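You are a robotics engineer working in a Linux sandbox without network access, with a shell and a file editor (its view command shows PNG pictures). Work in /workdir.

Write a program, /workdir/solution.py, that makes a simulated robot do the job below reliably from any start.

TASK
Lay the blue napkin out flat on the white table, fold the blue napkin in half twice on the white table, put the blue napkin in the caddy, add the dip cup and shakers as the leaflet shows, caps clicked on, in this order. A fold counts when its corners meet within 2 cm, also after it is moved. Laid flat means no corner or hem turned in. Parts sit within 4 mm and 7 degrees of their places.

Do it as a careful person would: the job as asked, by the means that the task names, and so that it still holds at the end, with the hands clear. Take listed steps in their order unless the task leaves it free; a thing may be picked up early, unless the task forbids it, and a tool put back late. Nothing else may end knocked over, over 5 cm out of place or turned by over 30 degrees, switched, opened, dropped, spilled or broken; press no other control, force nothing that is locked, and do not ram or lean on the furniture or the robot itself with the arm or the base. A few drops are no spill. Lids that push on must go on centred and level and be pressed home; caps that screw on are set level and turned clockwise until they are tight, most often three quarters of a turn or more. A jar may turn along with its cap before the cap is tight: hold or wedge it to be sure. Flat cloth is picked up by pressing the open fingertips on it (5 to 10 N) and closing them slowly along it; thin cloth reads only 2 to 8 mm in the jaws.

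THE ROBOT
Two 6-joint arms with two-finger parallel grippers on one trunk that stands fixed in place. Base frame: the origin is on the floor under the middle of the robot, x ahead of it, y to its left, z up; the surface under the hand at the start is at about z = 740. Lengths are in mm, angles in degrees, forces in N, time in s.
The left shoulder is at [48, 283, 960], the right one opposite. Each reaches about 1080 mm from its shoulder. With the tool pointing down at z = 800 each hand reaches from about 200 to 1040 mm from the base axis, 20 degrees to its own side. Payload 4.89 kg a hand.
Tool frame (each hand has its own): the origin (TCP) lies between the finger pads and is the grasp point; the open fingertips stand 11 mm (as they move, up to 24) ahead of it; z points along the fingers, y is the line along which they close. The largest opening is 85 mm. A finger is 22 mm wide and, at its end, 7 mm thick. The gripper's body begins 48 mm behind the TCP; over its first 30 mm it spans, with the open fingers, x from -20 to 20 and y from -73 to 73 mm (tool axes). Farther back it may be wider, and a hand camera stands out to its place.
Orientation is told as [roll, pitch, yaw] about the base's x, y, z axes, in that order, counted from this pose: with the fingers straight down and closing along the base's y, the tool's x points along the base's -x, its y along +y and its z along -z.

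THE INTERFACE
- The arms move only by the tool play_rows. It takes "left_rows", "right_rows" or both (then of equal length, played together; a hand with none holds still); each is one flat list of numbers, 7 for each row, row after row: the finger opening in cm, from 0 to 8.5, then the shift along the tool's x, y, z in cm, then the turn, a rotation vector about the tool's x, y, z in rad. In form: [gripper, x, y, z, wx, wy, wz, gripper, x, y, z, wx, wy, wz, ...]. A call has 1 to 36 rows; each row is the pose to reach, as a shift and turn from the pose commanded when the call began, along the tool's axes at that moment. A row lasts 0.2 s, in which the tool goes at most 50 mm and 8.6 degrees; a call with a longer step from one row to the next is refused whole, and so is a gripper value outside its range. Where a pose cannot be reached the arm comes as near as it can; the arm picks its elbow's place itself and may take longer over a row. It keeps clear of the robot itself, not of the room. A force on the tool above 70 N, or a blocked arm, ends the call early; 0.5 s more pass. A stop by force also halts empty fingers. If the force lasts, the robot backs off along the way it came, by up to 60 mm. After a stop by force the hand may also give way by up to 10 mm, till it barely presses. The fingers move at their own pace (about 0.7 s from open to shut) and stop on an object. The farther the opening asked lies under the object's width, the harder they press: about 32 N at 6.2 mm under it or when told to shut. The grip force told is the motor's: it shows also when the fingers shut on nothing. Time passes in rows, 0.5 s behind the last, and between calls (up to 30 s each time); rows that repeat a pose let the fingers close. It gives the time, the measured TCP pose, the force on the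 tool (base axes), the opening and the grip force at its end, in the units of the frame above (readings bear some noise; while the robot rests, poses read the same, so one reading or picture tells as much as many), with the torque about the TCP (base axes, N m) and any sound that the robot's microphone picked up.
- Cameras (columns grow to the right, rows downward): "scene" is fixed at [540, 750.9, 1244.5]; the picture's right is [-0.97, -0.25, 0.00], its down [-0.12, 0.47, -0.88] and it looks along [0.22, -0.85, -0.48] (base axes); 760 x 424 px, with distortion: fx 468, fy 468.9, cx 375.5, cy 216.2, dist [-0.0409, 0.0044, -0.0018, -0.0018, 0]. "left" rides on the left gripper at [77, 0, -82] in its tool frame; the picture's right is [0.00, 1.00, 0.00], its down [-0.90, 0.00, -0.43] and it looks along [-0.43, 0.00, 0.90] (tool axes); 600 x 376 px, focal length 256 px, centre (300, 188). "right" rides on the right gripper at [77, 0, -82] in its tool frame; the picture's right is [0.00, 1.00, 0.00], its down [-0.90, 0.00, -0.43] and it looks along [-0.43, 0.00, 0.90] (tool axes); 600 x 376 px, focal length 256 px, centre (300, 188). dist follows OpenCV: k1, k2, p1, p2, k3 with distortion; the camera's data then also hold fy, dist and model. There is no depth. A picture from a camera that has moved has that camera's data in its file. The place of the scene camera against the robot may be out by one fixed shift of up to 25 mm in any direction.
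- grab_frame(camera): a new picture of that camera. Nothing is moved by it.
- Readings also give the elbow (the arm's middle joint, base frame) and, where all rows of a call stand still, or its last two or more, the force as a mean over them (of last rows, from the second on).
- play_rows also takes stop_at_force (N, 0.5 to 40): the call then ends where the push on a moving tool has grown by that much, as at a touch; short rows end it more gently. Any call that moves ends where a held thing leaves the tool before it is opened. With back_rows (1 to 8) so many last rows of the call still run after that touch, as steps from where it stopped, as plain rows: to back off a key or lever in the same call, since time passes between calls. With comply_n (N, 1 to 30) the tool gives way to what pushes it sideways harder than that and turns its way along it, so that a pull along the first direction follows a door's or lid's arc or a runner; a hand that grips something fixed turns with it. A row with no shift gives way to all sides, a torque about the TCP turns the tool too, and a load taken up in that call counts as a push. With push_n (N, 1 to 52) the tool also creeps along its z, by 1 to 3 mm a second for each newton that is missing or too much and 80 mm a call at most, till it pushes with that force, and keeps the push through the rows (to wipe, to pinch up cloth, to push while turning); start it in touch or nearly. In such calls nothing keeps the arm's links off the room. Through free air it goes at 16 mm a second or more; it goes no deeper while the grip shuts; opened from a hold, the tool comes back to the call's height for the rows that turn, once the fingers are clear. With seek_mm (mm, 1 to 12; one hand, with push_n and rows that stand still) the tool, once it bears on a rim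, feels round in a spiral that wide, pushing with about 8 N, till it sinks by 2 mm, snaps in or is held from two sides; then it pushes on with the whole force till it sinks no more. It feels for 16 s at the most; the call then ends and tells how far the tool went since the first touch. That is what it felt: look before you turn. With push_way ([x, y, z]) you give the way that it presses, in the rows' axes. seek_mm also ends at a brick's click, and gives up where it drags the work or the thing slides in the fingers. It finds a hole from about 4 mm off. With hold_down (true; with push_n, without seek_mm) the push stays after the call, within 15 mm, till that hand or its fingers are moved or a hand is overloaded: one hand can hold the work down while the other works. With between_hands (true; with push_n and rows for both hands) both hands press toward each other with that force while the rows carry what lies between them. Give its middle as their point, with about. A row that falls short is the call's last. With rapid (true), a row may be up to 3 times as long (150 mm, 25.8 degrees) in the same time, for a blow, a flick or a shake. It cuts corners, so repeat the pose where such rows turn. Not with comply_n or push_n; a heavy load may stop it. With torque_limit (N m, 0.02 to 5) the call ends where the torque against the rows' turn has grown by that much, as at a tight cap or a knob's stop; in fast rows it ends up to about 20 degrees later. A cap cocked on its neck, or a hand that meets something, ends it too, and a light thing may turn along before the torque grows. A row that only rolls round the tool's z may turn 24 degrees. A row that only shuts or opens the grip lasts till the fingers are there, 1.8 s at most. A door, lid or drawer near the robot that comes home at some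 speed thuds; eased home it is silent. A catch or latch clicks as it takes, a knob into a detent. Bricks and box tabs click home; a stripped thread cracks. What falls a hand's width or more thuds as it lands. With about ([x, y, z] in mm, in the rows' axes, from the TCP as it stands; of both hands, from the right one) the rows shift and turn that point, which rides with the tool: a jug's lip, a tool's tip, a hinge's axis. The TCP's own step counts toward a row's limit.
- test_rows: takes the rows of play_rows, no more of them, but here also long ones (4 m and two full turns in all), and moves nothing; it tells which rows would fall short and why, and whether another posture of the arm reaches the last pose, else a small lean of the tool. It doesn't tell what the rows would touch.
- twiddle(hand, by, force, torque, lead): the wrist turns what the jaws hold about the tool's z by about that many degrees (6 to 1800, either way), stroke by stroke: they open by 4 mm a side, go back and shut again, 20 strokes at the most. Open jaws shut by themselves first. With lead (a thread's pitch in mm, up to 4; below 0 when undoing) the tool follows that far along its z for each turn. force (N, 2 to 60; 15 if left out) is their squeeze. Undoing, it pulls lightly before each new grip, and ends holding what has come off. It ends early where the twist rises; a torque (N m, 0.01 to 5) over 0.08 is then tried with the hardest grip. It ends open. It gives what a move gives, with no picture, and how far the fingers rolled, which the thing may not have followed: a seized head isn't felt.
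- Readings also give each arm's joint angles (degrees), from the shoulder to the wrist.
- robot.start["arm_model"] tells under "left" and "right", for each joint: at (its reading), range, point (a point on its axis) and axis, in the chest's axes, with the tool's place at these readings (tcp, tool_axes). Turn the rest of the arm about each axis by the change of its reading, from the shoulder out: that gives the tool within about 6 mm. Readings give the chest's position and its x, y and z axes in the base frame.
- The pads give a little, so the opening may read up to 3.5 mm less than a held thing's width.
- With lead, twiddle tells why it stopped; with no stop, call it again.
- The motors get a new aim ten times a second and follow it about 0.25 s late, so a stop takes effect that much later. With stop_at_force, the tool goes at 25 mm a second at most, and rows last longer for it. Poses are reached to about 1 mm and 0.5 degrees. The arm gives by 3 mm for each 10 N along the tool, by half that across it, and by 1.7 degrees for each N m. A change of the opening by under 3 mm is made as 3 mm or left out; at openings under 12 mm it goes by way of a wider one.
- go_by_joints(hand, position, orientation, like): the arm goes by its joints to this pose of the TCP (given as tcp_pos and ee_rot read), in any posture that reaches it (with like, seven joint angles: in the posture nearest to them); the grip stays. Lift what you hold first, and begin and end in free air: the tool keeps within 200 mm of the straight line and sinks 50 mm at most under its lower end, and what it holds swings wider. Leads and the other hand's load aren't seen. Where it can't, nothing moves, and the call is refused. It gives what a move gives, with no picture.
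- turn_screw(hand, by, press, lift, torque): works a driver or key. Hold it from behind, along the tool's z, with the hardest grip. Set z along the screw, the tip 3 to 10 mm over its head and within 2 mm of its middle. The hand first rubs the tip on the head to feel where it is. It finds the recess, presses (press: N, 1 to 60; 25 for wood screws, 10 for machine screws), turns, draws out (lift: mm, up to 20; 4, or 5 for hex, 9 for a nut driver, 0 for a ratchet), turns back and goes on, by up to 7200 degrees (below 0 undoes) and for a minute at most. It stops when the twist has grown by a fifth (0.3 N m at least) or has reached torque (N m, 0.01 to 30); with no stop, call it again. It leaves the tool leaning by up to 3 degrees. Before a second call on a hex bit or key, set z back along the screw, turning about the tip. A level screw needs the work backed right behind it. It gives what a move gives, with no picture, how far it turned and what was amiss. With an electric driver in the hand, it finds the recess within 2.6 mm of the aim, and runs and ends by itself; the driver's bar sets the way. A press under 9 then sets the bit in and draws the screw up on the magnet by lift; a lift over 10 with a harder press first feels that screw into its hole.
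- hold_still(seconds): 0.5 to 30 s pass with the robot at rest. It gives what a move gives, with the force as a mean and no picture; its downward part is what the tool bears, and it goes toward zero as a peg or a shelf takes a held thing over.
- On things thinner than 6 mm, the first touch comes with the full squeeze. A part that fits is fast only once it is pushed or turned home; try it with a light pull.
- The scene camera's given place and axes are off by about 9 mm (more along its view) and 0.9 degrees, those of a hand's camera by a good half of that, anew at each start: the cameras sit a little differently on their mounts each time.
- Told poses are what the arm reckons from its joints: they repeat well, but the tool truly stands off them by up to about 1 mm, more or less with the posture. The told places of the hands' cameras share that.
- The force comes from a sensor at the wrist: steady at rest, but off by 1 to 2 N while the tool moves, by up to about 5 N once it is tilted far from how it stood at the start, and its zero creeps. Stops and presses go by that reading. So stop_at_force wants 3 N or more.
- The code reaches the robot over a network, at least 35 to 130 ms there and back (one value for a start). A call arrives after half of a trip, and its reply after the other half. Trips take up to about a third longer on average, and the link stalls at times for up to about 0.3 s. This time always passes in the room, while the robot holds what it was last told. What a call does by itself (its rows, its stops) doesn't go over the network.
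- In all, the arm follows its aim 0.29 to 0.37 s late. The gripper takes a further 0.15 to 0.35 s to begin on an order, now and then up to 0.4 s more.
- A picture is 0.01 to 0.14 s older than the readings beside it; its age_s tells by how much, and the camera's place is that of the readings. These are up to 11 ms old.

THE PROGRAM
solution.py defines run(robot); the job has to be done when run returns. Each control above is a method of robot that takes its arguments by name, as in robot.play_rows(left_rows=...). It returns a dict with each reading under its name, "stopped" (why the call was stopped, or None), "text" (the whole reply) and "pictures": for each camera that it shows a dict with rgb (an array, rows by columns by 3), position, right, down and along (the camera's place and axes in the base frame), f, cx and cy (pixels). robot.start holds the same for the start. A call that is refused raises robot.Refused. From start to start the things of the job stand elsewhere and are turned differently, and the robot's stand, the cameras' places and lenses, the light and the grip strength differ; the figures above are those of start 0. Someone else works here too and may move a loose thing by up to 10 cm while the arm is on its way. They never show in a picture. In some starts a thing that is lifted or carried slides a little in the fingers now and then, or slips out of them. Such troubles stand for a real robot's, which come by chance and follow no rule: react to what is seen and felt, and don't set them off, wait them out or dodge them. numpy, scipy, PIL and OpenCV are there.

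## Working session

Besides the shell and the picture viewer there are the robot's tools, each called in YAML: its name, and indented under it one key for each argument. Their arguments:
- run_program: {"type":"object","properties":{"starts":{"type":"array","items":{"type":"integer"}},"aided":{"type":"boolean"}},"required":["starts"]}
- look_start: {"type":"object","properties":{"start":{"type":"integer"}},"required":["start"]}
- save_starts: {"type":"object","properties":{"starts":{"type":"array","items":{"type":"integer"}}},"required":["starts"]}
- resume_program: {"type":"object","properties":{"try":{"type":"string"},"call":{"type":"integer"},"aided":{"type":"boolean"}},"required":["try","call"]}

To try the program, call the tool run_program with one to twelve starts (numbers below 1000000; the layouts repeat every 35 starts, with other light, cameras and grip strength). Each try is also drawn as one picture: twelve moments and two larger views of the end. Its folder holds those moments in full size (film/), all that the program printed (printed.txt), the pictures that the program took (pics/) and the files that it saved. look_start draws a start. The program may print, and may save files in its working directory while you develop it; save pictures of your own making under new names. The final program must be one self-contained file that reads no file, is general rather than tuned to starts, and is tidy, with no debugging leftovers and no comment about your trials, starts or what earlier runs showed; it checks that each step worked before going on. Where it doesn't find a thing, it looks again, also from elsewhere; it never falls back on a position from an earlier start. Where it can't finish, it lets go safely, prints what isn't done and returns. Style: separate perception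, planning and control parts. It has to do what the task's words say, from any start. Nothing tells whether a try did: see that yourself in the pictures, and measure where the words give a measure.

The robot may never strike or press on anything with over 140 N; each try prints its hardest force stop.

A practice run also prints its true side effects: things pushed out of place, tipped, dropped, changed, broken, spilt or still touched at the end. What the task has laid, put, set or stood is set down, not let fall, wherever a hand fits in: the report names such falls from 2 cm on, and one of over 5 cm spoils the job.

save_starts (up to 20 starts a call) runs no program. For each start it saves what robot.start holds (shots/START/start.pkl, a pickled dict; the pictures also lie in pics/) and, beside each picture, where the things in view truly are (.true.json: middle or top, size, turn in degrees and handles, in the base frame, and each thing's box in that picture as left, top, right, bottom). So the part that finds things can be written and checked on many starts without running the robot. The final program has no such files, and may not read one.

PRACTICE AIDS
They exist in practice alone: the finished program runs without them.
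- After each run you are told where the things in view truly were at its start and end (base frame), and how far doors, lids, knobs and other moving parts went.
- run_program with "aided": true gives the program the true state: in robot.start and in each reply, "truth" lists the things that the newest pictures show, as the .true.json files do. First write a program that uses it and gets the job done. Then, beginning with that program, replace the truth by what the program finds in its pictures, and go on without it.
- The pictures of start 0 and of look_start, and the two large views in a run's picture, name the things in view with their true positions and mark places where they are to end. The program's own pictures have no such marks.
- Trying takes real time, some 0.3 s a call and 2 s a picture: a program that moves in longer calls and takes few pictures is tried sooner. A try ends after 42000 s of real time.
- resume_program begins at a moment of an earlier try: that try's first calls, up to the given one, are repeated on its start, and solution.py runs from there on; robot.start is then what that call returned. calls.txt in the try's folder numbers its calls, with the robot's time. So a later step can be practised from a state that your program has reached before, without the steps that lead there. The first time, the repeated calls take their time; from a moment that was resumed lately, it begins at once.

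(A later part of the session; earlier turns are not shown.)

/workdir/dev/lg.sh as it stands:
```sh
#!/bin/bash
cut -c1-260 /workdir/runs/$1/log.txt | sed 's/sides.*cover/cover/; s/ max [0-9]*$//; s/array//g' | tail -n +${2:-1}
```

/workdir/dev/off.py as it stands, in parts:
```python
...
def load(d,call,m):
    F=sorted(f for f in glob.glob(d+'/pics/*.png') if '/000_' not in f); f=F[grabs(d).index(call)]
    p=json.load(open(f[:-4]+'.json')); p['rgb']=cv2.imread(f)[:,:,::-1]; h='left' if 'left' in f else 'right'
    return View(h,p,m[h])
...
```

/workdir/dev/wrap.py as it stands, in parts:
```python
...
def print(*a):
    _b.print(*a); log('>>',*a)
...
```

View /workdir/dev/a.jpg

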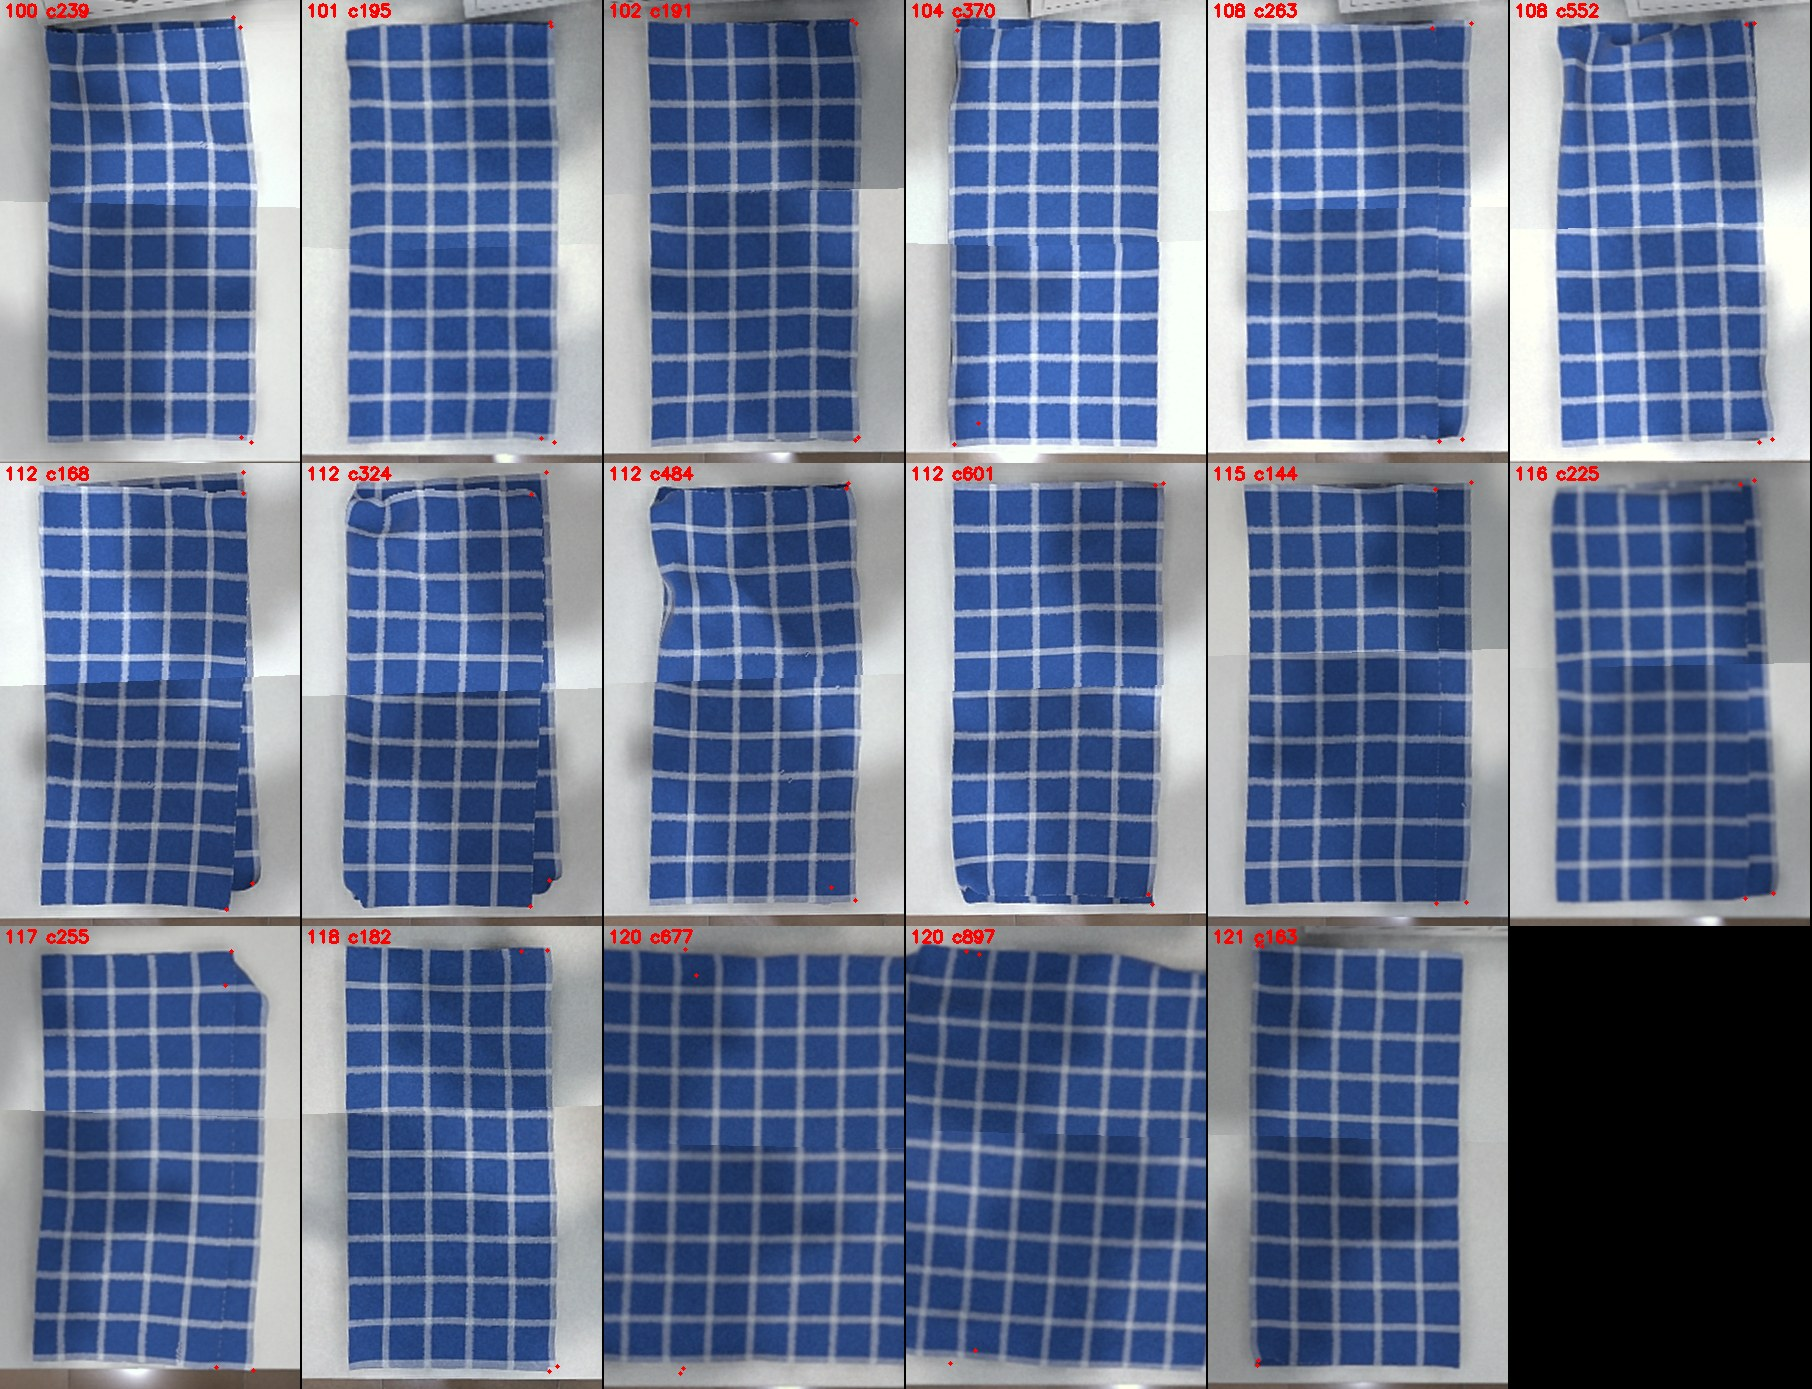

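```bash
cd /workdir && for i in 1 2 3 4 5 6 7 8 9 10 11 12; do echo "--- f$i"; head -c 900 dev/f$i.py; echo; done | cut -c1-220
```

```text
--- f1
@safe
def run(robot):
    b=Bot(robot); 
    if 'left_tcp_pos' not in robot.start: pass
    b.truth=robot.start['truth']; tr(b,'start')
    K=np.array(nap(b)['own_corners'])[:,:2]; i=np.argsort(K[:,0])
    nl,nr=sorted(K[i[:2]],key=lambda p:-p[1]); fl,fr=sorted(K[i[2:]],key=lambda p:-p[1])
    u=unit(nl-nr); n=A(u[1],-u[0])
    Rl,Rr=ori(0,0,yaw_for(n,-90)),ori(0,0,yaw_for(n,90))
    pl,pr=nl+12*n-14*u,nr+12*n+14*u
    pinch(b,{'left':(pl,Rl),'right':(pr,Rr)}); tr(b,'pinched')
    look(b,'left','a_l'); look(b,'right','a_r')
    ql,qr=pl+n*(333-12-30),pr+n*(333-12-30)
    def arc(p,q,R):
        return [((*(p+(q-p)*s),z),R) for s,z in [(0.03,790),(0.15,850),(0.35,895),(0.5,905),(0.65,890),(0.85,835),(0.97,790),(1,772)]]
    b.go2(arc(pl,ql,Rl),arc(pr,qr,Rr),step=30); tr(b,'over'); b.show('left'); b.show('right')
    look(b,'left','b_l'); look(b,'right','b_r'); look(b,'scene','b_s')
    b.
--- f2
@safe
def run(robot):
    b=Bot(robot); b.truth=robot.start['truth']; tr(b,'start')
    K=KK(b)[:,:2]; i=np.argsort(K[:,0])
    nl,nr=sorted(K[i[:2]],key=lambda p:-p[1]); fl,fr=sorted(K[i[2:]],key=lambda p:-p[1])
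    u=unit(nl-nr); n=A(u[1],-u[0])
    Rl,Rr=ori(0,0,yaw_for(n,-90)),ori(0,0,yaw_for(n,90))
    pl,pr=nl+163*n-14*u,nr+163*n+14*u
    pinch(b,{'left':(pl,Rl),'right':(pr,Rr)},w=40,nclose=8); tr(b,'pinched')
    look(b,'left','a_l'); look(b,'right','a_r')
    def arc(p,R):
        return [((*(p+n*s),z),R) for s,z in [(0,800),(0,950),(-110,950),(-60,900),(40,810),(90,785),(120,772)]]
    b.go2(arc(pl,Rl)[:3],arc(pr,Rr)[:3],step=30); tr(b,'hang'); look(b,'scene','b_s')
    b.go2(arc(pl,Rl)[3:],arc(pr,Rr)[3:],step=30); tr(b,'laid'); b.show('left'); b.show('right')
    pl,pr=b.pos('left'),b.pos('right')
    b.go2([(None,None,40)]*2+[(pl+A(0,0,80),)],[(None,None,40)]*2+[(pr+A(0,0,80),
--- f3
@safe
def run(robot):
    b=Bot(robot); b.truth=robot.start['truth']; tr(b,'start')
    K=KK(b)[:,:2]; kr=(K[0]+K[3])/2; kl=(K[1]+K[2])/2
    u=unit(kl-kr); n=A(u[1],-u[0])
    R=ori(0,0,yaw_for(u,0))
    e=kr+n*83
    epinch(b,{'right':(e,u,R)}); tr(b,'pinched'); look(b,'right','e_r')
    p=b.pos('right')[:2]; q=kl+n*83-u*28
    way=[((*(p+(q-p)*s),z),R) for s,z in [(0.03,790),(0.15,850),(0.35,895),(0.5,905),(0.65,890),(0.85,835),(0.97,790),(1,775)]]
    b.go('right',*way[:4],step=30); tr(b,'top'); look(b,'right','f_r'); look(b,'left','f_l')
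    b.go('right',*way[4:],step=30); tr(b,'laid'); look(b,'right','g_r')
    p=b.pos('right')
    b.go('right',(None,None,60),(None,None,60),(p+A(0,0,80),),cam_pose((700,60,950),15)+(85,)); look(b,'right','h_r'); tr(b,'end')

--- f4
@safe
def run(robot):
    b=Bot(robot); b.truth=robot.start['truth']; tr(b,'start')
    K=KK(b)[:,:2]; kr=(K[0]+K[3])/2; kl=(K[1]+K[2])/2
    u=unit(kl-kr); n=A(u[1],-u[0])
    dg=unit(u+n)
    R=ori(0,0,yaw_for(u-n,45))
    pinch(b,{'right':(kr+dg*20,R)},w=76,nclose=10,z0=768,F=6); tr(b,'pinched'); look(b,'right','a_r')
    p=b.pos('right'); b.go('right',(p+A(0,0,45),)); tr(b,'lifted'); b.show('right'); look(b,'right','b_r')
    b.go('right',(p+A(0,0,4),),(None,None,60),(None,None,60),(p+A(0,0,100),)); tr(b,'released'); look(b,'right','c_r')
    b.go('right',((600,-350,950),ori()))
    R=ori(0,0,yaw_for(u,0)); R=Rot.from_rotvec(A(*n,0)*np.radians(-4)).as_matrix()@R; log(R[:,2],-u)
    epinch(b,{'left':(kl+n*16,-u,R)},F=10,w=40,deep=32); tr(b,'pinched'); look(b,'left','a_l')
    p=b.pos('left'); b.go('left',(p+A(0,0,45),)); tr(b,'lifted'); b.show('left'); look(b,'left','b_l')
    b.go('l
--- f5
def frame(b):
    K=KK(b)[:,:2]; kr=K[3]; kl=K[2]
    u=unit(kl-kr); n=A(u[1],-u[0]); return kr,kl,u,n
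def trial(b,h,tag):
    tr(b,tag+' pinched')
    p=b.pos(h); b.go(h,(p+A(0,0,40),)); tr(b,'lifted'); b.show(h); look(b,h,tag+'_1')
    b.go(h,(p+A(0,0,4),),(None,None,60),(None,None,60),(p+A(0,0,100),)); tr(b,'released'); look(b,h,tag+'_2')
@safe
def run(robot):
    b=Bot(robot); b.truth=robot.start['truth']; tr(b,'start')
    kr,kl,u,n=frame(b)
    R=ori(0,0,yaw_for(u,0)); R=Rot.from_rotvec(A(*n,0)*np.radians(4)).as_matrix()@R; log(R[:,2],u)
    epinch(b,{'right':(kr+n*18,u,R)},F=10,w=44,deep=32); trial(b,'right','a')
    b.go('right',((600,-350,950),ori()))
    kr,kl,u,n=frame(b)
    R=ori(0,0,yaw_for(u,0))
    pinch(b,{'left':((kl+kr)/2+n*10,R)},F=20,w=44,nclose=12); trial(b,'left','b')
    kr,kl,u,n=frame(b)
    epinch(b,{'left':(kl+n*18,-u,R)},F=20,w=44,deep=32,share=0); trial(b,'l
--- f6
def test(b,T):
    a={}
    for h,way in T.items():
        p0,Rr=b.pos(h),b.rot(h); rows=[]
        for q,R,g in way: rows+=[g/10,*(Rr.T@(A(*q)-p0)/10),*Rot.from_matrix(Rr.T@R).as_rotvec()]
        a[h+'_rows']=[float(x) for x in rows]
    try: t=b.r.test_rows(**a)['text']
    except Exception as e: t='EXC '+str(e)
    return t.replace('\n',' | ')[:230]
@safe
def run(robot):
    b=Bot(robot)
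    log(robot.start['arm_model']['left'] if 'arm_model' in robot.start else '')
    b.go2([((640,200,900),ori(0,0,-90),44)],[((640,-200,900),ori(0,0,90),44)])
    log('sep y')
    for y,x in((0,680),(-465,574),(-365,574),(-265,574),(-465,740)):
      for sep in(170,150,130):
        for ln in (0,10,20):
            t=test(b,{'left':[((x,y+150,800),ori(-ln,0,0)@R0.T@ori(0,0,-90),44),((x,y+sep/2,770),ori(-ln,0,0)@R0.T@ori(0,0,-90),44)],'right':[((x,y-150,800),ori(ln,0,0)@R0.T@ori(0,0,90),44),((x,y-sep
--- f7
def midfold(b,P,R,d,end,tag,w=40,L=167):
    """P: hand->xy, lay toward d, end: shift of the crease"""
    pinch(b,{h:(P[h],R[h]) for h in P},w=w,nclose=6); tr(b,tag+' pinched')
    for h in P: look(b,h,tag+'1'+h[0])
    way=[(0,0,800),(0,0,945),(1,-200,945),(1,-165,900),(1,-80,810),(1,-30,785),(1,0,772)]
    W={h:[((*(P[h]+k*end+d*s),z),R[h]) for k,s,z in way] for h in P}
    b.go2(W['left'][:3],W['right'][:3],step=30); tr(b,'hang')
    b.go2(W['left'][3:],W['right'][3:],step=30); tr(b,'laid')
    pl,pr=b.pos('left'),b.pos('right')
    b.go2([(None,None,40)]*2+[(pl+A(0,0,100),None,85)],[(None,None,40)]*2+[(pr+A(0,0,100),None,85)]); tr(b,'up')
    for h in P: look(b,h,tag+'2'+h[0])
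@safe
def run(robot):
    b=Bot(robot); b.truth=robot.start['truth']; tr(b,'start')
    K=KK(b)[:,:2]; nr,nl,fl,fr=K
    u=unit(nl-nr); n=A(u[1],-u[0]); R=ori(0,0,yaw_for(u,0))
    b.go2([((560,200,900),ori())
--- f8
def wipe(b,h,p,q,R,F,g=0):
    b.go(h,((*p,830),R,g),((*p,772),R,g))
    rows=[]; d=R.T@A(*(q-p),0)/10; n=max(1,int(np.linalg.norm(q-p)/8))
    for i in range(4): rows+=[g/10,0.002*(i%2),0,0,0,0,0]
    for i in range(1,n+1): rows+=[g/10,*(d*i/n),0,0,0]
    b.upd(b.r.play_rows(**{h+'_rows':[float(x) for x in rows]},push_n=F)); b.show(h); tr(b,'pressed')
    b.go(h,(b.pos(h)+A(0,0,60),)); tr(b,'up')
@safe
def run(robot):
    b=Bot(robot); b.truth=robot.start['truth']; tr(b,'start')
    K=KK(b)[:,:2]; nr,nl,fl,fr=K
    u=unit(nl-nr); n=A(u[1],-u[0]); R=ori(0,0,yaw_for(n,90))
    b.go2([((560,300,900),ori())],[((780,-160,830),R,85)]); look(b,'right','a0')
    wipe(b,'right',fr+u*10-n*40,fr+u*10+n*0,R,5); b.go('right',((780,-160,830),R,85)); look(b,'right','a1')
    R=ori(0,0,yaw_for(n,-90))
    b.go2([((800,130,830),R,85)],[((600,-300,900),ori())]); look(b,'left','b0')
    wipe(b,'left',fl-u
--- f9
def frame(b):
    K=KK(b)[:,:2]; kr=K[0]; kl=K[1]
    u=unit(kl-kr); n=A(u[1],-u[0]); return kr,kl,u,n
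def trial(b,h,tag):
    tr(b,tag+' pinched'); look(b,h,tag+'_0')
    p=b.pos(h); b.go(h,(p+A(0,0,40),)); tr(b,'lifted'); b.show(h); look(b,h,tag+'_1')
    b.go(h,(p+A(0,0,4),),(None,None,50),(None,None,50),(p+A(0,0,100),)); tr(b,'released'); look(b,h,tag+'_2')
@safe
def run(robot):
    b=Bot(robot); b.truth=robot.start['truth']; tr(b,'start')
    kr,kl,u,n=frame(b); R=ori(0,0,yaw_for(u,0))
    spinch(b,{'right':((kl+kr)/2-n*4,R,n*14)}); trial(b,'right','a')

--- f10
def layfold(b,P,R,d,end,tag):
    way=[(0,0,800),(0,0,945),(1,-200,945),(1,-165,900),(1,-80,810),(1,-30,785),(1,0,772)]
    W={h:[((*(P[h]+k*end+d*s),z),R[h]) for k,s,z in way] for h in P}
    b.go2(W['left'][:1],W['right'][:1],step=30); 
    for h in P: look(b,h,tag+'1'+h[0])
    b.go2(W['left'][1:3],W['right'][1:3],step=30); tr(b,'hang')
    b.go2(W['left'][3:],W['right'][3:],step=30); tr(b,'laid')
    pl,pr=b.pos('left'),b.pos('right')
    b.go2([(None,None,40)]*2+[(pl+A(0,0,100),None,85)],[(None,None,40)]*2+[(pr+A(0,0,100),None,85)]); tr(b,'up')
    for h in P: look(b,h,tag+'2'+h[0])
def spread(b):
    K=KK(b); log('spread',max(np.linalg.norm(a-c) for a in K for c in K))
@safe
def run(robot):
    b=Bot(robot); b.truth=robot.start['truth']; tr(b,'start')
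    K=KK(b)[:,:2]; n=unit(K[2]-K[1]); u=A(-n[1],n[0]); m=(K[1]+K[2])/2
    b.go2([((m[0],m[1]+250,880),ori(0,0,-90))],[((m[0],m[1]-5
--- f11
def spread(b):
    K=KK(b); log('spread',max(np.linalg.norm(a-c) for a in K for c in K))
@safe
def run(robot):
    b=Bot(robot); b.truth=robot.start['truth']; tr(b,'start')
    K=KK(b)[:,:2]; n=unit(A(1,-0.02)); u=A(-n[1],n[0]); e=K[1]+n*163+u*78
    R=ori(0,0,yaw_for(n,90)); R=Rot.from_rotvec(A(*u,0)*np.radians(4)).as_matrix()@R; log(R[:,2])
    epinch(b,{'right':(e,-n,R)},F=9,w=48,deep=32); tr(b,'pinched'); look(b,'right','a')
    p=b.pos('right')
    b.go2([cam_pose((480,100,960),-25,90)],[(p+A(0,0,50),)]); look(b,'right','b')
    b.go('right',(p+A(-60,0,130),),(p+A(-140,0,190),),step=30); tr(b,'hang');  look(b,'left','c'); look(b,'scene','d')
    y=-365
    b.go('right',((500,y,950),),((490,y,860),),((540,y,815),),((620,y,800),),((690,y,785),),((715,y,775),),step=30); tr(b,'laid'); look(b,'right','e')
    p=b.pos('right')
    b.go('right',(None,None,56),(None,None,56),(p+A(0,0,80),),
--- f12
def spread(b):
    K=KK(b); log('spread',max(np.linalg.norm(a-c) for a in K for c in K))
def transfer(b,deep,w):
    K=KK(b)[:,:2]; n=A(1,0); u=A(-n[1],n[0]); e=K[1]+n*163+u*78
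    R=ori(0,0,yaw_for(n,90)); R=Rot.from_rotvec(A(*u,0)*np.radians(3)).as_matrix()@R
    epinch(b,{'right':(e,-n,R)},F=8,w=w,deep=deep); tr(b,'pinched'); look(b,'right','d')
    p=b.pos('right')
    b.go('right',(p+A(0,0,50),),(p+A(-60,0,130),),(p+A(-140,0,190),),step=30); tr(b,'hang'); look(b,'right','e')
    y=-365
    b.go('right',((500,y,950),),((490,y,860),),((540,y,815),),((620,y,800),),((690,y,785),),((722,y,775),),step=30); tr(b,'laid'); look(b,'right','f')
    p=b.pos('right')
    b.go('right',(None,None,40),(None,None,40),(p+A(0,0,80),),cam_pose((620,y,950),15)+(85,)); look(b,'right','g'); spread(b)
@safe
def run(robot):
    b=Bot(robot); b.truth=robot.start['truth']; tr(b,'start')
    K=KK(b)[:,:2]; n=u
```

```bash
cd /workdir && ls -d runs/01[0-9]* runs/02[0-2]* | tr '\n' ' '; echo; for r in 011 012 013; do echo == $r; cut -c1-230 runs/${r}_*/log.txt | head -14; ls runs/${r}_*/ | tr '\n' ' '; done
```

```text
runs/010_start1 runs/010_start13 runs/010_start17 runs/010_start18 runs/010_start20 runs/010_start22 runs/010_start25 runs/010_start4 runs/011_start18 runs/012_start18 runs/013_start18 runs/014_start18 runs/015_start18 runs/016_start18 runs/017_start18 runs/018_start18 runs/019_start18 runs/020_start18 runs/021_start18 runs/022_start18 
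== 011
start t 89.2 real 376 {'own_corners': [[530.0, -171.0, 745.0], [550.0, 157.0, 741.0], [864.0, 143.0, 754.0], [850.0, -181.0, 759.0]], 'lies_open': 0.98, 'top_z': 759.0}
pinched in 8.7 left t 102.6 p [561.5, 141.4, 764.9] r [0.2, -0.2, -93.6] F [0.8, -0.5, 7.0] w 2.9 gf 6.8
pinched in 8.7 right t 102.6 p [542.3, -157.7, 765.4] r [-0.1, -0.1, 86.5] F [-0.8, -0.1, 6.2] w 7.6 gf 17.1
pinched t 102.6 real 418 {'own_corners': [[545.0, -160.0, 758.0], [562.0, 154.0, 746.0], [849.0, 148.0, 754.0], [840.0, -175.0, 759.0]], 'lies_open': 0.94, 'top_z': 760.0}
a_l clock 102.6 real 419 {'own_corners': [[545.0, -160.0, 758.0], [562.0, 154.0, 746.0], [849.0, 148.0, 754.0], [840.0, -175.0, 759.0]], 'lies_open': 0.94, 'top_z': 760.0}
a_r clock 102.6 real 421 {'own_corners': [[545.0, -160.0, 758.0], [562.0, 154.0, 746.0], [849.0, 148.0, 754.0], [840.0, -175.0, 759.0]], 'lies_open': 0.94, 'top_z': 760.0}
over t 107.0 real 440 {'own_corners': [[833.0, -183.0, 767.0], [850.0, 138.0, 749.0], [859.0, 144.0, 752.0], [847.0, -177.0, 750.0]], 'lies_open': 0.47, 'top_z': 767.0}
 left t 107.0 p [850.1, 125.5, 767.4] r [-0.2, 0.1, -93.6] F [0.3, 0.1, 0.1] w 2.5 gf 5.3
 right t 107.0 p [834.0, -175.9, 772.6] r [-0.2, -0.2, 86.5] F [-1.8, -0.6, 8.1] w 1.4 gf 28.7
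b_l clock 107.0 real 441 {'own_corners': [[833.0, -183.0, 766.0], [850.0, 138.0, 749.0], [859.0, 144.0, 752.0], [847.0, -177.0, 750.0]], 'lies_open': 0.47, 'top_z': 766.0}
b_r clock 107.0 real 442 {'own_corners': [[833.0, -183.0, 767.0], [850.0, 138.0, 749.0], [859.0, 144.0, 752.0], [847.0, -177.0, 750.0]], 'lies_open': 0.47, 'top_z': 767.0}
b_s clock 107.0 real 443 {'own_corners': [[833.0, -183.0, 767.0], [850.0, 138.0, 749.0], [858.0, 145.0, 752.0], [847.0, -177.0, 750.0]], 'lies_open': 0.47, 'top_z': 767.0}
open t 110.2 real 456 {'own_corners': [[858.0, -182.0, 758.0], [855.0, 139.0, 758.0], [863.0, 146.0, 751.0], [851.0, -179.0, 745.0]], 'lies_open': 0.49, 'top_z': 761.0}
c_l clock 110.2 real 457 {'own_corners': [[858.0, -182.0, 758.0], [855.0, 139.0, 758.0], [863.0, 146.0, 751.0], [851.0, -179.0, 745.0]], 'lies_open': 0.49, 'top_z': 761.0}
a_l.pkl a_l.png a_r.pkl a_r.png b_l.pkl b_l.png b_r.pkl b_r.png b_s.pkl b_s.png c_l.pkl c_l.png c_r.pkl c_r.png calls.txt d_l.pkl d_l.png d_r.pkl d_r.png d_s.pkl d_s.png film film.png log.txt pics printed.txt solution.py == 012
start t 89.2 real 2 {'own_corners': [[530.0, -171.0, 745.0], [550.0, 157.0, 741.0], [864.0, 143.0, 754.0], [850.0, -181.0, 759.0]], 'lies_open': 0.98, 'top_z': 759.0}
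pinched in 10.9 left t 104.8 p [711.9, 132.2, 765.0] r [0.4, -0.1, -93.6] F [0.8, -1.0, 6.1] w 3.6 gf 3.7
pinched in 10.9 right t 104.8 p [693.5, -167.2, 765.3] r [0.0, -0.2, 86.6] F [-1.1, 0.4, 8.5] w 2.5 gf 4.6
pinched t 104.8 real 63 {'own_corners': [[547.0, -174.0, 744.0], [566.0, 158.0, 741.0], [851.0, 146.0, 754.0], [835.0, -181.0, 759.0]], 'lies_open': 0.89, 'top_z': 759.0}
a_l clock 104.8 real 64 {'own_corners': [[547.0, -174.0, 744.0], [566.0, 158.0, 741.0], [851.0, 146.0, 754.0], [835.0, -181.0, 759.0]], 'lies_open': 0.89, 'top_z': 759.0}
a_r clock 104.8 real 65 {'own_corners': [[547.0, -174.0, 744.0], [566.0, 158.0, 741.0], [851.0, 146.0, 754.0], [835.0, -181.0, 759.0]], 'lies_open': 0.89, 'top_z': 759.0}
hang t 108.0 real 80 {'own_corners': [[561.0, -172.0, 769.0], [595.0, 157.0, 771.0], [609.0, 161.0, 777.0], [591.0, -164.0, 777.0]], 'lies_open': 0.1, 'top_z': 936.0}
b_s clock 108.0 real 81 {'own_corners': [[564.0, -171.0, 769.0], [599.0, 157.0, 771.0], [614.0, 161.0, 777.0], [594.0, -167.0, 778.0]], 'lies_open': 0.09, 'top_z': 936.0}
laid t 111.3 real 100 {'own_corners': [[658.0, -178.0, 744.0], [683.0, 154.0, 741.0], [687.0, 159.0, 741.0], [663.0, -174.0, 741.0]], 'lies_open': 0.49, 'top_z': 762.0}
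 left t 111.3 p [831.8, 126.9, 772.7] r [0.0, 0.3, -93.1] F [-0.1, 0.0, 0.3] w 2.2 gf 28.7
 right t 111.3 p [813.6, -175.3, 772.1] r [0.3, 0.2, 86.6] F [-1.2, 0.7, 1.2] w 2.5 gf 5.7
up t 113.7 real 108 {'own_corners': [[658.0, -178.0, 744.0], [683.0, 154.0, 741.0], [687.0, 158.0, 741.0], [663.0, -174.0, 741.0]], 'lies_open': 0.5, 'top_z': 753.0}
c_l clock 113.7 real 108 {'own_corners': [[658.0, -178.0, 744.0], [683.0, 154.0, 741.0], [687.0, 158.0, 741.0], [663.0, -174.0, 741.0]], 'lies_open': 0.5, 'top_z': 753.0}
c_r clock 113.7 real 108 {'own_corners': [[658.0, -178.0, 744.0], [683.0, 154.0, 741.0], [687.0, 158.0, 741.0], [663.0, -174.0, 741.0]], 'lies_open': 0.5, 'top_z': 753.0}
a_l.pkl a_l.png a_r.pkl a_r.png b_s.pkl b_s.png c_l.pkl c_l.png c_r.pkl c_r.png calls.txt d_r.pkl d_r.png e_r.pkl e_r.png f_s.pkl f_s.png film film.png g_r.pkl g_r.png h_r.pkl h_r.png log.txt pics printed.txt solution.py == 013
start t 117.1 real 164 {'own_corners': [[658.0, -178.0, 744.0], [683.0, 154.0, 741.0], [687.0, 158.0, 741.0], [663.0, -174.0, 741.0]], 'lies_open': 0.5, 'top_z': 753.0}
pinched in 3.1 right t 122.4 p [745.0, -153.1, 765.4] r [-0.1, -0.2, -4.5] F [-0.1, -1.8, 6.0] w 2.2 gf 28.9
pinched t 122.4 real 188 {'own_corners': [[687.0, -182.0, 741.0], [681.0, 148.0, 741.0], [686.0, 153.0, 741.0], [665.0, -175.0, 741.0]], 'lies_open': 0.49, 'top_z': 757.0}
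e_r clock 122.4 real 190 {'own_corners': [[687.0, -182.0, 741.0], [681.0, 148.0, 741.0], [686.0, 153.0, 741.0], [665.0, -175.0, 741.0]], 'lies_open': 0.49, 'top_z': 757.0}
top t 125.1 real 213 {'own_corners': [[738.0, -56.0, 863.0], [681.0, 148.0, 741.0], [686.0, 153.0, 741.0], [666.0, -65.0, 750.0]], 'lies_open': 0.36, 'top_z': 892.0}
f_r clock 125.1 real 215 {'own_corners': [[738.0, -57.0, 864.0], [681.0, 148.0, 741.0], [686.0, 153.0, 741.0], [665.0, -68.0, 751.0]], 'lies_open': 0.36, 'top_z': 892.0}
f_l clock 125.1 real 216 {'own_corners': [[736.0, -58.0, 865.0], [681.0, 148.0, 741.0], [686.0, 153.0, 741.0], [665.0, -68.0, 751.0]], 'lies_open': 0.36, 'top_z': 892.0}
laid t 128.6 real 245 {'own_corners': [[735.0, 73.0, 751.0], [681.0, 148.0, 741.0], [686.0, 153.0, 741.0], [675.0, -37.0, 742.0]], 'lies_open': 0.3, 'top_z': 779.0}
g_r clock 128.6 real 247 {'own_corners': [[735.0, 73.0, 750.0], [681.0, 148.0, 741.0], [686.0, 153.0, 741.0], [675.0, -37.0, 742.0]], 'lies_open': 0.3, 'top_z': 779.0}
h_r clock 133.0 real 266 {'own_corners': [[694.0, 163.0, 741.0], [681.0, 148.0, 741.0], [686.0, 153.0, 741.0], [677.0, -35.0, 741.0]], 'lies_open': 0.3, 'top_z': 773.0}
end t 133.0 real 266 {'own_corners': [[694.0, 163.0, 741.0], [681.0, 148.0, 741.0], [686.0, 153.0, 741.0], [677.0, -35.0, 741.0]], 'lies_open': 0.3, 'top_z': 773.0}
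calls.txt e_r.pkl e_r.png f_l.pkl f_l.png f_r.pkl f_r.png film film.png g_r.pkl g_r.png h_r.pkl h_r.png log.txt pics printed.txt solution.py 
```

```bash
cd /workdir && python3 - <<'EOF'
import json,glob
f=sorted(glob.glob('shots/*/pics/*scene*.true.json'))[0]
T=json.load(open(f))
for t in (T if isinstance(T,list) else T.get('things',T)):
    if 'napkin' in str(t.get('name')): print(json.dumps(t)[:1500])
EOF
cat dev/off.py; dev/lg.sh 033_start112 | grep -v pinpoint | sed -n 1,75p | cut -c1-200
```

```text
{"name": "blue napkin", "centre": [830.0, 210.0, 758.0], "corners": [[920.0, 301.0, 755.0], [721.0, 273.0, 751.0], [730.0, 156.0, 755.0], [926.0, 158.0, 741.0]], "top_z": 801.0, "own_corners": [[736.0, 257.0, 741.0], [730.0, 156.0, 755.0], [926.0, 158.0, 741.0], [888.0, 310.0, 741.0]], "lies_open": 0.26, "box": [195, 253, 351, 339]}
# offline helpers: load a run's pictures
import pickle,glob,time,json,re,os,sys
exec(''.join(open(f).read() for f in sorted(glob.glob('/workdir/src/[a-e]_*.py'))))
np.set_printoptions(precision=1,suppress=True,linewidth=220)
class S: pass
def grabs(d): return [int(l.split()[0]) for l in open(d+'/calls.txt') if 'grab_frame' in l]
def mounts(d):
    l=[l for l in open(d+'/log.txt') if 'calibrate' in l][0]
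    m={h:np.array(eval(re.search(r"'%s': array\((\[.*?\])"%h,l).group(1))) for h in HANDS}
    c=eval(re.search(r"middle=array\((\[.*?\])",l).group(1))
    return m,Caddy(vec(*c),0),Table(504,c[1]+930,c[1]+358)
def load(d,call,m):
    F=sorted(f for f in glob.glob(d+'/pics/*.png') if '/000_' not in f); f=F[grabs(d).index(call)]
    p=json.load(open(f[:-4]+'.json')); p['rgb']=cv2.imread(f)[:,:,::-1]; h='left' if 'left' in f else 'right'
    return View(h,p,m[h])
def scene_at(d,call,z=742,n=2):
    m,c,t=mounts(d); G=grabs(d); i=G.index(call); V=[load(d,k,m) for k in G[i-n+1:i+1]]
    s=S(); s.table=t; s.caddy=c; s.parts=[]; y=V[0].position[1]; s.views=V
    s.area=Area((496,y-420),(1044,y+420)); s.napkin=find_napkin(V,s.area,z); return s
def picture(s,z=742):
    P,W=map(np.array,zip(*(v.from_above(s.area,z) for v in s.views)))
    return np.take_along_axis(P,W.argmax(0)[None,:,:,None],0)[0].clip(0,255).astype(np.uint8)[:,:,::-1].copy()
def px(s,p): return tuple(int(v) for v in (p-s.area.low)[::-1])
def crop(s,im,text,w=480,h=400):
    c=int(np.clip(s.napkin.middle[1]-s.area.low[1]-w/2,0,im.shape[1]-w)); im=im[:h,c:c+w][::-1,::-1].copy()
    cv2.putText(im,text,(4,20),0,0.7,(0,0,255),2); return im
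def sheet(ims,cols,sc,out='dev/a.jpg'):
    ims=[cv2.resize(i,None,fx=sc,fy=sc,interpolation=cv2.INTER_AREA) for i in ims]
    while len(ims)%cols: ims.append(ims[0]*0)
    cv2.imwrite(out,np.vstack([np.hstack(ims[i:i+cols]) for i in range(0,len(ims),cols)]),[1,88])
def draw_pinch(s,im,pose,col=(0,0,255)):
    c=left_of(heading(pose.yaw)); a=heading(pose.yaw)
    for g in(-1,1): cv2.line(im,px(s,pose.xy+g*c*(pose.opening/2+3)-11*a),px(s,pose.xy+g*c*(pose.opening/2+3)+11*a),col,5)
[33 c18 34s] calibrate Caddy(middle=([ 687.8, -415.4]), angle=np.float64(0.33754316875797347)) Table(front=np.float64(501.81294996050224), left_end=None, work_y=np.float64(-57.38013033177015)) {'left'
[44 c23 44s] napkin [860.4 165.6] size [226.  156.1] ang 2 cover 0.217 TRUE open 0.22 top 797 K [[762, 220, 741], [758, 122, 744], [927, 119, 744], [933, 250, 741]] near [98, 98, 131, 131]
[53 c28 53s] napkin [863.  157.9] size [220.8 165.8] ang 10 cover 0.198 TRUE open 0.22 top 797 K [[762, 220, 741], [758, 122, 744], [927, 119, 744], [933, 250, 741]] near [98, 98, 131, 131]
[70 c41 79s] see_parts True 516.6198696682299 [('sha', 756, 444), ('sha', 616, -36), ('dip', 578, 403), ('pep', 640, 79), ('sal', 740, 382)]
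[79 c45 88s] >> trying again: the pepper shaker is no longer where it was seen
[86 c51 96s] napkin [863.2 158.2] size [220.3 165.1] ang 10 cover 0.196 TRUE open 0.22 top 797 K [[762, 220, 741], [758, 122, 744], [927, 119, 744], [933, 250, 741]] near [98, 98, 131, 131]
[104 c64 118s] see_parts True 516.6198696682299 [('sha', 756, 445), ('sha', 616, -35), ('dip', 578, 403), ('pep', 623, 163), ('sal', 741, 382)]
[125 c73 141s] set_down left pepper shaker [618.8 267.6] 0 err[-2.2 -0.4] z775 tilt0
[146 c84 166s] set_down left shaker cap [714.8 279.6] 0 err[-2.2  0.6] z748 tilt0
[151 c88 170s] napkin [862.9 157.9] size [221.1 165.5] ang 10 cover 0.198 TRUE open 0.22 top 797 K [[762, 220, 741], [758, 122, 744], [927, 119, 744], [933, 250, 741]] near [98, 98, 131, 131]
[168 c101 191s] see_parts True 516.6198696682299 [('sha', 756, 444), ('dip', 578, 403), ('pep', 618, 265), ('sha', 714, 277), ('sal', 741, 382)]
[177 c105 198s] napkin [863.1 158.3] size [220.8 165.6] ang 10 cover 0.199 TRUE open 0.22 top 797 K [[762, 220, 741], [758, 122, 744], [927, 119, 744], [933, 250, 741]] near [98, 98, 131, 131]
[191 c110 243s] pinch ('left', ([768.1, 131.6]), -32, 2.1)
[203 c115 336s] napkin [693.6  -9.5] size [204.5 423.2] ang -16 cover 0.460 TRUE open 0.46 top 778 K [[744, -81, 746], [660, 182, 768], [666, -84, 741], [645, -218, 741]] near [78, 267, 78, 136]
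[215 c119 415s] pinch ('right', ([770.8, -66.7]), 79, 2.1)
[220 c121 446s] pull_taut 312
[228 c124 497s] shake_out
[237 c129 504s] napkin [746.3 -86.4] size [292. 338.] ang 14 cover 0.733 TRUE open 0.74 top 766 K [[569, 44, 746], [822, 99, 755], [745, -173, 741], [648, -281, 741]] near [259, 259, 145, 145]
[252 c135 539s] pinch ('left', ([591.2,  -4.1]), -77, 2.1) ('right', ([ 648.3, -225.6]), 103, 1.6)
[255 c136 551s] pull_taut 229
[263 c139 591s] lay_by_hem
[273 c144 600s] napkin [678.9 -63.4] size [336.5 337.4] ang 1 cover 0.974 TRUE open 0.97 top 754 K [[843, 104, 753], [517, 97, 741], [516, -228, 741], [851, -220, 745]] near [324, 325, 325, 324]
[277 c145 603s]    marks far [ 0 -1  0 -3  9  6] near [ 0  1  2  1 -1  2] left [0 1 1 0] right [5 4 3 5] corners [ 4 -1  2  3]
[294 c149 641s] wipe ('left', ([803.5,  54.5]), ([805.5,  54.6]), -88)
[304 c154 648s] napkin [689.5 -60. ] size [334.6 335.9] ang -1 cover 0.973 TRUE open 0.97 top 754 K [[863, 103, 751], [536, 107, 741], [522, -217, 741], [851, -223, 747]] near [326, 324, 324, 326]
[309 c155 651s]    marks far [ 2  1  0 -2  4  2] near [ 3  4  4  1 -1  2] left [ 2  2  0 -1] right [3 2 2 4] corners [ 5 -4  3  5]
[320 c159 685s] pinch ('left', ([536.4, -60.2]), -1, 2.1) ('right', ([839.2, -68. ]), -1, 2.1)
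[329 c163 729s] fold_first
[338 c168 736s] napkin [681.8 -72.5] size [348. 175.] ang 0 cover 0.499 TRUE open 0.52 top 754 K [[859, -148, 743], [530, -155, 750], [509, -134, 746], [842, -148, 750]] near [18, 30, 30, 18]
[358 c173 806s] pinch ('left', ([682.3,   1.4]), -90, 1.6) ('right', ([ 681.6, -149.4]), 90, 2.3)
[367 c177 846s] fold_second
[377 c182 852s] napkin [642.  -67.7] size [170.2 192.1] ang -1 cover 0.264 TRUE open 0.28 top 765 K [[554, -129, 741], [580, -160, 750], [557, -142, 748], [570, -135, 741]] near [15, 28, 15, 16]
[384 c185 856s] see_caddy [ 687.8 -415.7] 0.37
[394 c189 879s] pinch ('right', ([709.4, -70.1]), 89, 1.6)
[406 c193 924s] lay_in_tray
[409 c195 927s] napkin [ 602.  -421.1] size [278.3 153.3] ang -20 cover 0.266 TRUE open 0.29 top 788 K [[472, -312, 761], [498, -400, 720], [583, -453, 747], [565, -463, 747]] near [101, 96, 21, 21]
[414 c199 929s] napkin [ 599.4 -419.3] size [283.2 155.6] ang -22 cover 0.274 TRUE open 0.29 top 788 K [[472, -312, 761], [498, -400, 720], [583, -453, 747], [565, -463, 747]] near [101, 96, 21, 21]
[428 c204 964s] pinch ('right', ([ 598.7, -439.5]), 0, 1.6)
[437 c207 991s] heap_in_middle
[441 c211 993s] napkin [ 695.1 -101.7] size [136.7 225.1] ang 41 cover 0.180 TRUE open 0.19 top 797 K [[659, -133, 741], [582, -65, 743], [680, -96, 749], [741, -162, 741]] near [43, 103, 43, 87]
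[456 c216 1015s] pinch ('left', ([588.5, -61.1]), 66, 2.1)
[470 c222 1056s] napkin [661.1 -12.6] size [207.7 390.4] ang 26 cover 0.479 TRUE open 0.48 top 783 K [[682, -68, 753], [660, 183, 771], [660, -109, 745], [700, -195, 741]] near [47, 253, 47, 95]
[481 c226 1111s] pinch ('right', ([ 808.7, -106.5]), 72, 1.6)
[487 c228 1143s] pull_taut 349
[496 c231 1196s] shake_out
[505 c236 1205s] napkin [760.4 -77.3] size [285.9 351.3] ang 18 cover 0.671 TRUE open 0.68 top 762 K [[573, 30, 741], [825, 121, 747], [715, -157, 744], [675, -279, 741]] near [235, 268, 128, 128]
[532 c242 1339s] pinch ('left', ([604.8, -15.5]), -70, 2.1) ('right', ([ 674.8, -232.6]), 110, 2.1)
[535 c243 1364s] pull_taut 229
[544 c246 1428s] lay_by_hem
[553 c251 1438s] napkin [680.8 -65. ] size [333.9 333.9] ang 3 cover 0.943 TRUE open 0.94 top 766 K [[837, 108, 754], [512, 89, 741], [536, -240, 741], [852, -181, 749]] near [289, 326, 322, 289]
[557 c252 1441s]    marks far [22 17 -1 -2  9  4] near [ 1  1  5  2 -1  1] left [1 3 3 1] right [ 4  4  5 11] corners [34 -2  3  2]
[567 c256 1469s] wipe ('left', ([543.5,  37.9]), ([543.5,  37.9]), 0) ('right', ([ 565. , -188.8]), ([ 546.8, -188.8]), 0)
[575 c261 1477s] napkin [679.6 -65.3] size [333.7 331.6] ang 3 cover 0.952 TRUE open 0.95 top 761 K [[836, 107, 754], [512, 89, 741], [528, -239, 741], [854, -195, 747]] near [303, 325, 328, 303]
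[579 c262 1480s]    marks far [14 10 -2 -2 10  5] near [-1  1  3  3  0  1] left [1 1 1 1] right [ 6  8  7 10] corners [18  0  2  3]
[589 c266 1508s] wipe ('left', ([543.5,  38.1]), ([543.5,  38.1]), 0) ('right', ([ 557.6, -188.7]), ([ 546.8, -188.7]), 0)
[597 c271 1516s] napkin [678.1 -65.4] size [333.7 331.1] ang 3 cover 0.954 TRUE open 0.96 top 759 K [[835, 106, 754], [513, 89, 741], [524, -237, 741], [852, -202, 746]] near [309, 323, 326, 309]
[601 c272 1519s]    marks far [ 9 12 -1 -2 11  5] near [0 1 2 4 0 2] left [1 1 1 1] right [6 8 7 8] corners [14  0  2  4]
[612 c276 1558s] wipe ('right', ([ 809.5, -163.6]), ([ 808.8, -163.7]), 95) ('left', ([800.6,  57.1]), ([802.6,  57.3]), -86)
[623 c281 1568s] napkin [690.  -68.2] size [336.4 335.4] ang 5 cover 0.973 TRUE open 0.97 top 751 K [[845, 111, 746], [519, 83, 741], [543, -248, 741], [868, -209, 748]] near [321, 327, 327, 321]
[627 c282 1571s]    marks far [ 3  1  0 -2  0 -1] near [0 1 2 2 0 2] left [0 1 0 0] right [5 7 5 5] corners [ 8 -2  2  2]
[637 c286 1599s] wipe ('left', ([550.4,  31.7]), ([546.7,  31.7]), 0) ('right', ([ 571.1, -195.9]), ([ 546.7, -195.9]), 0)
[645 c291 1607s] napkin [681.9 -71.3] size [337.1 333.2] ang 3 cover 0.972 TRUE open 0.97 top 751 K [[842, 103, 746], [519, 82, 741], [527, -246, 741], [856, -218, 748]] near [321, 324, 328, 321]
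[649 c292 1610s]    marks far [ 0 -2  0 -2  1  0] near [0 0 2 4 2 3] left [ 0  0 -1  0] right [6 7 6 6] corners [ 6 -1  2  5]
[661 c296 1642s] wipe ('right', ([ 651.3, -204.3]), ([ 651.4, -206.3]), 3)
[665 c300 1647s] napkin [683.  -81.3] size [332.  337.8] ang 4 cover 0.971 TRUE open 0.97 top 753 K [[839, 97, 746], [517, 75, 741], [529, -257, 741], [857, -222, 748]] near [320, 323, 330, 320]
[669 c301 1650s]    marks far [2 2 3 0 2 0] near [1 2 4 5 3 4] left [-2 -2 -2  0] right [2 2 3 5] corners [8 0 1 4]
[680 c305 1680s] wipe ('left', ([546.9,  23.5]), ([546.7,  23.5]), 0) ('right', ([ 560.6, -206. ]), ([ 546.7, -206. ]), 0)
[687 c310 1688s] napkin [679.7 -80.7] size [335.2 335.8] ang 3 cover 0.974 TRUE open 0.98 top 751 K [[838, 96, 746], [517, 74, 741], [523, -255, 741], [853, -227, 748]] near [322, 322, 329, 323]
[691 c311 1691s]    marks far [ 0 -1  2  0  2  1] near [0 1 2 4 3 4] left [-1 -1 -1  0] right [4 5 4 4] corners [ 6 -1  1  5]
[703 c315 1741s] pinch ('left', ([527.6, -95.7]), 4, 1.6) ('right', ([830.3, -77.9]), 4, 1.6)
[712 c319 1798s] fold_first
[720 c324 1806s] napkin [680.4 -70.1] size [343.2 174.9] ang 1 cover 0.496 TRUE open 0.50 top 757 K [[858, -149, 741], [532, -151, 750], [511, -136, 744], [841, -137, 752]] near [24, 26, 26, 24]
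[742 c329 1927s] pinch ('left', ([679.4,   3.2]), -89, 2.1) ('right', ([ 682. , -140.3]), 91, 1.6)
[752 c333 2001s] fold_second
[762 c338 2007s] napkin [629.3 -71.6] size [177. 177.] ang 0 cover 0.250 TRUE open 0.26 top 761 K [[538, -138, 741], [564, -154, 750], [554, -152, 748], [564, -147, 741]] near [22, 10, 10, 11]
```

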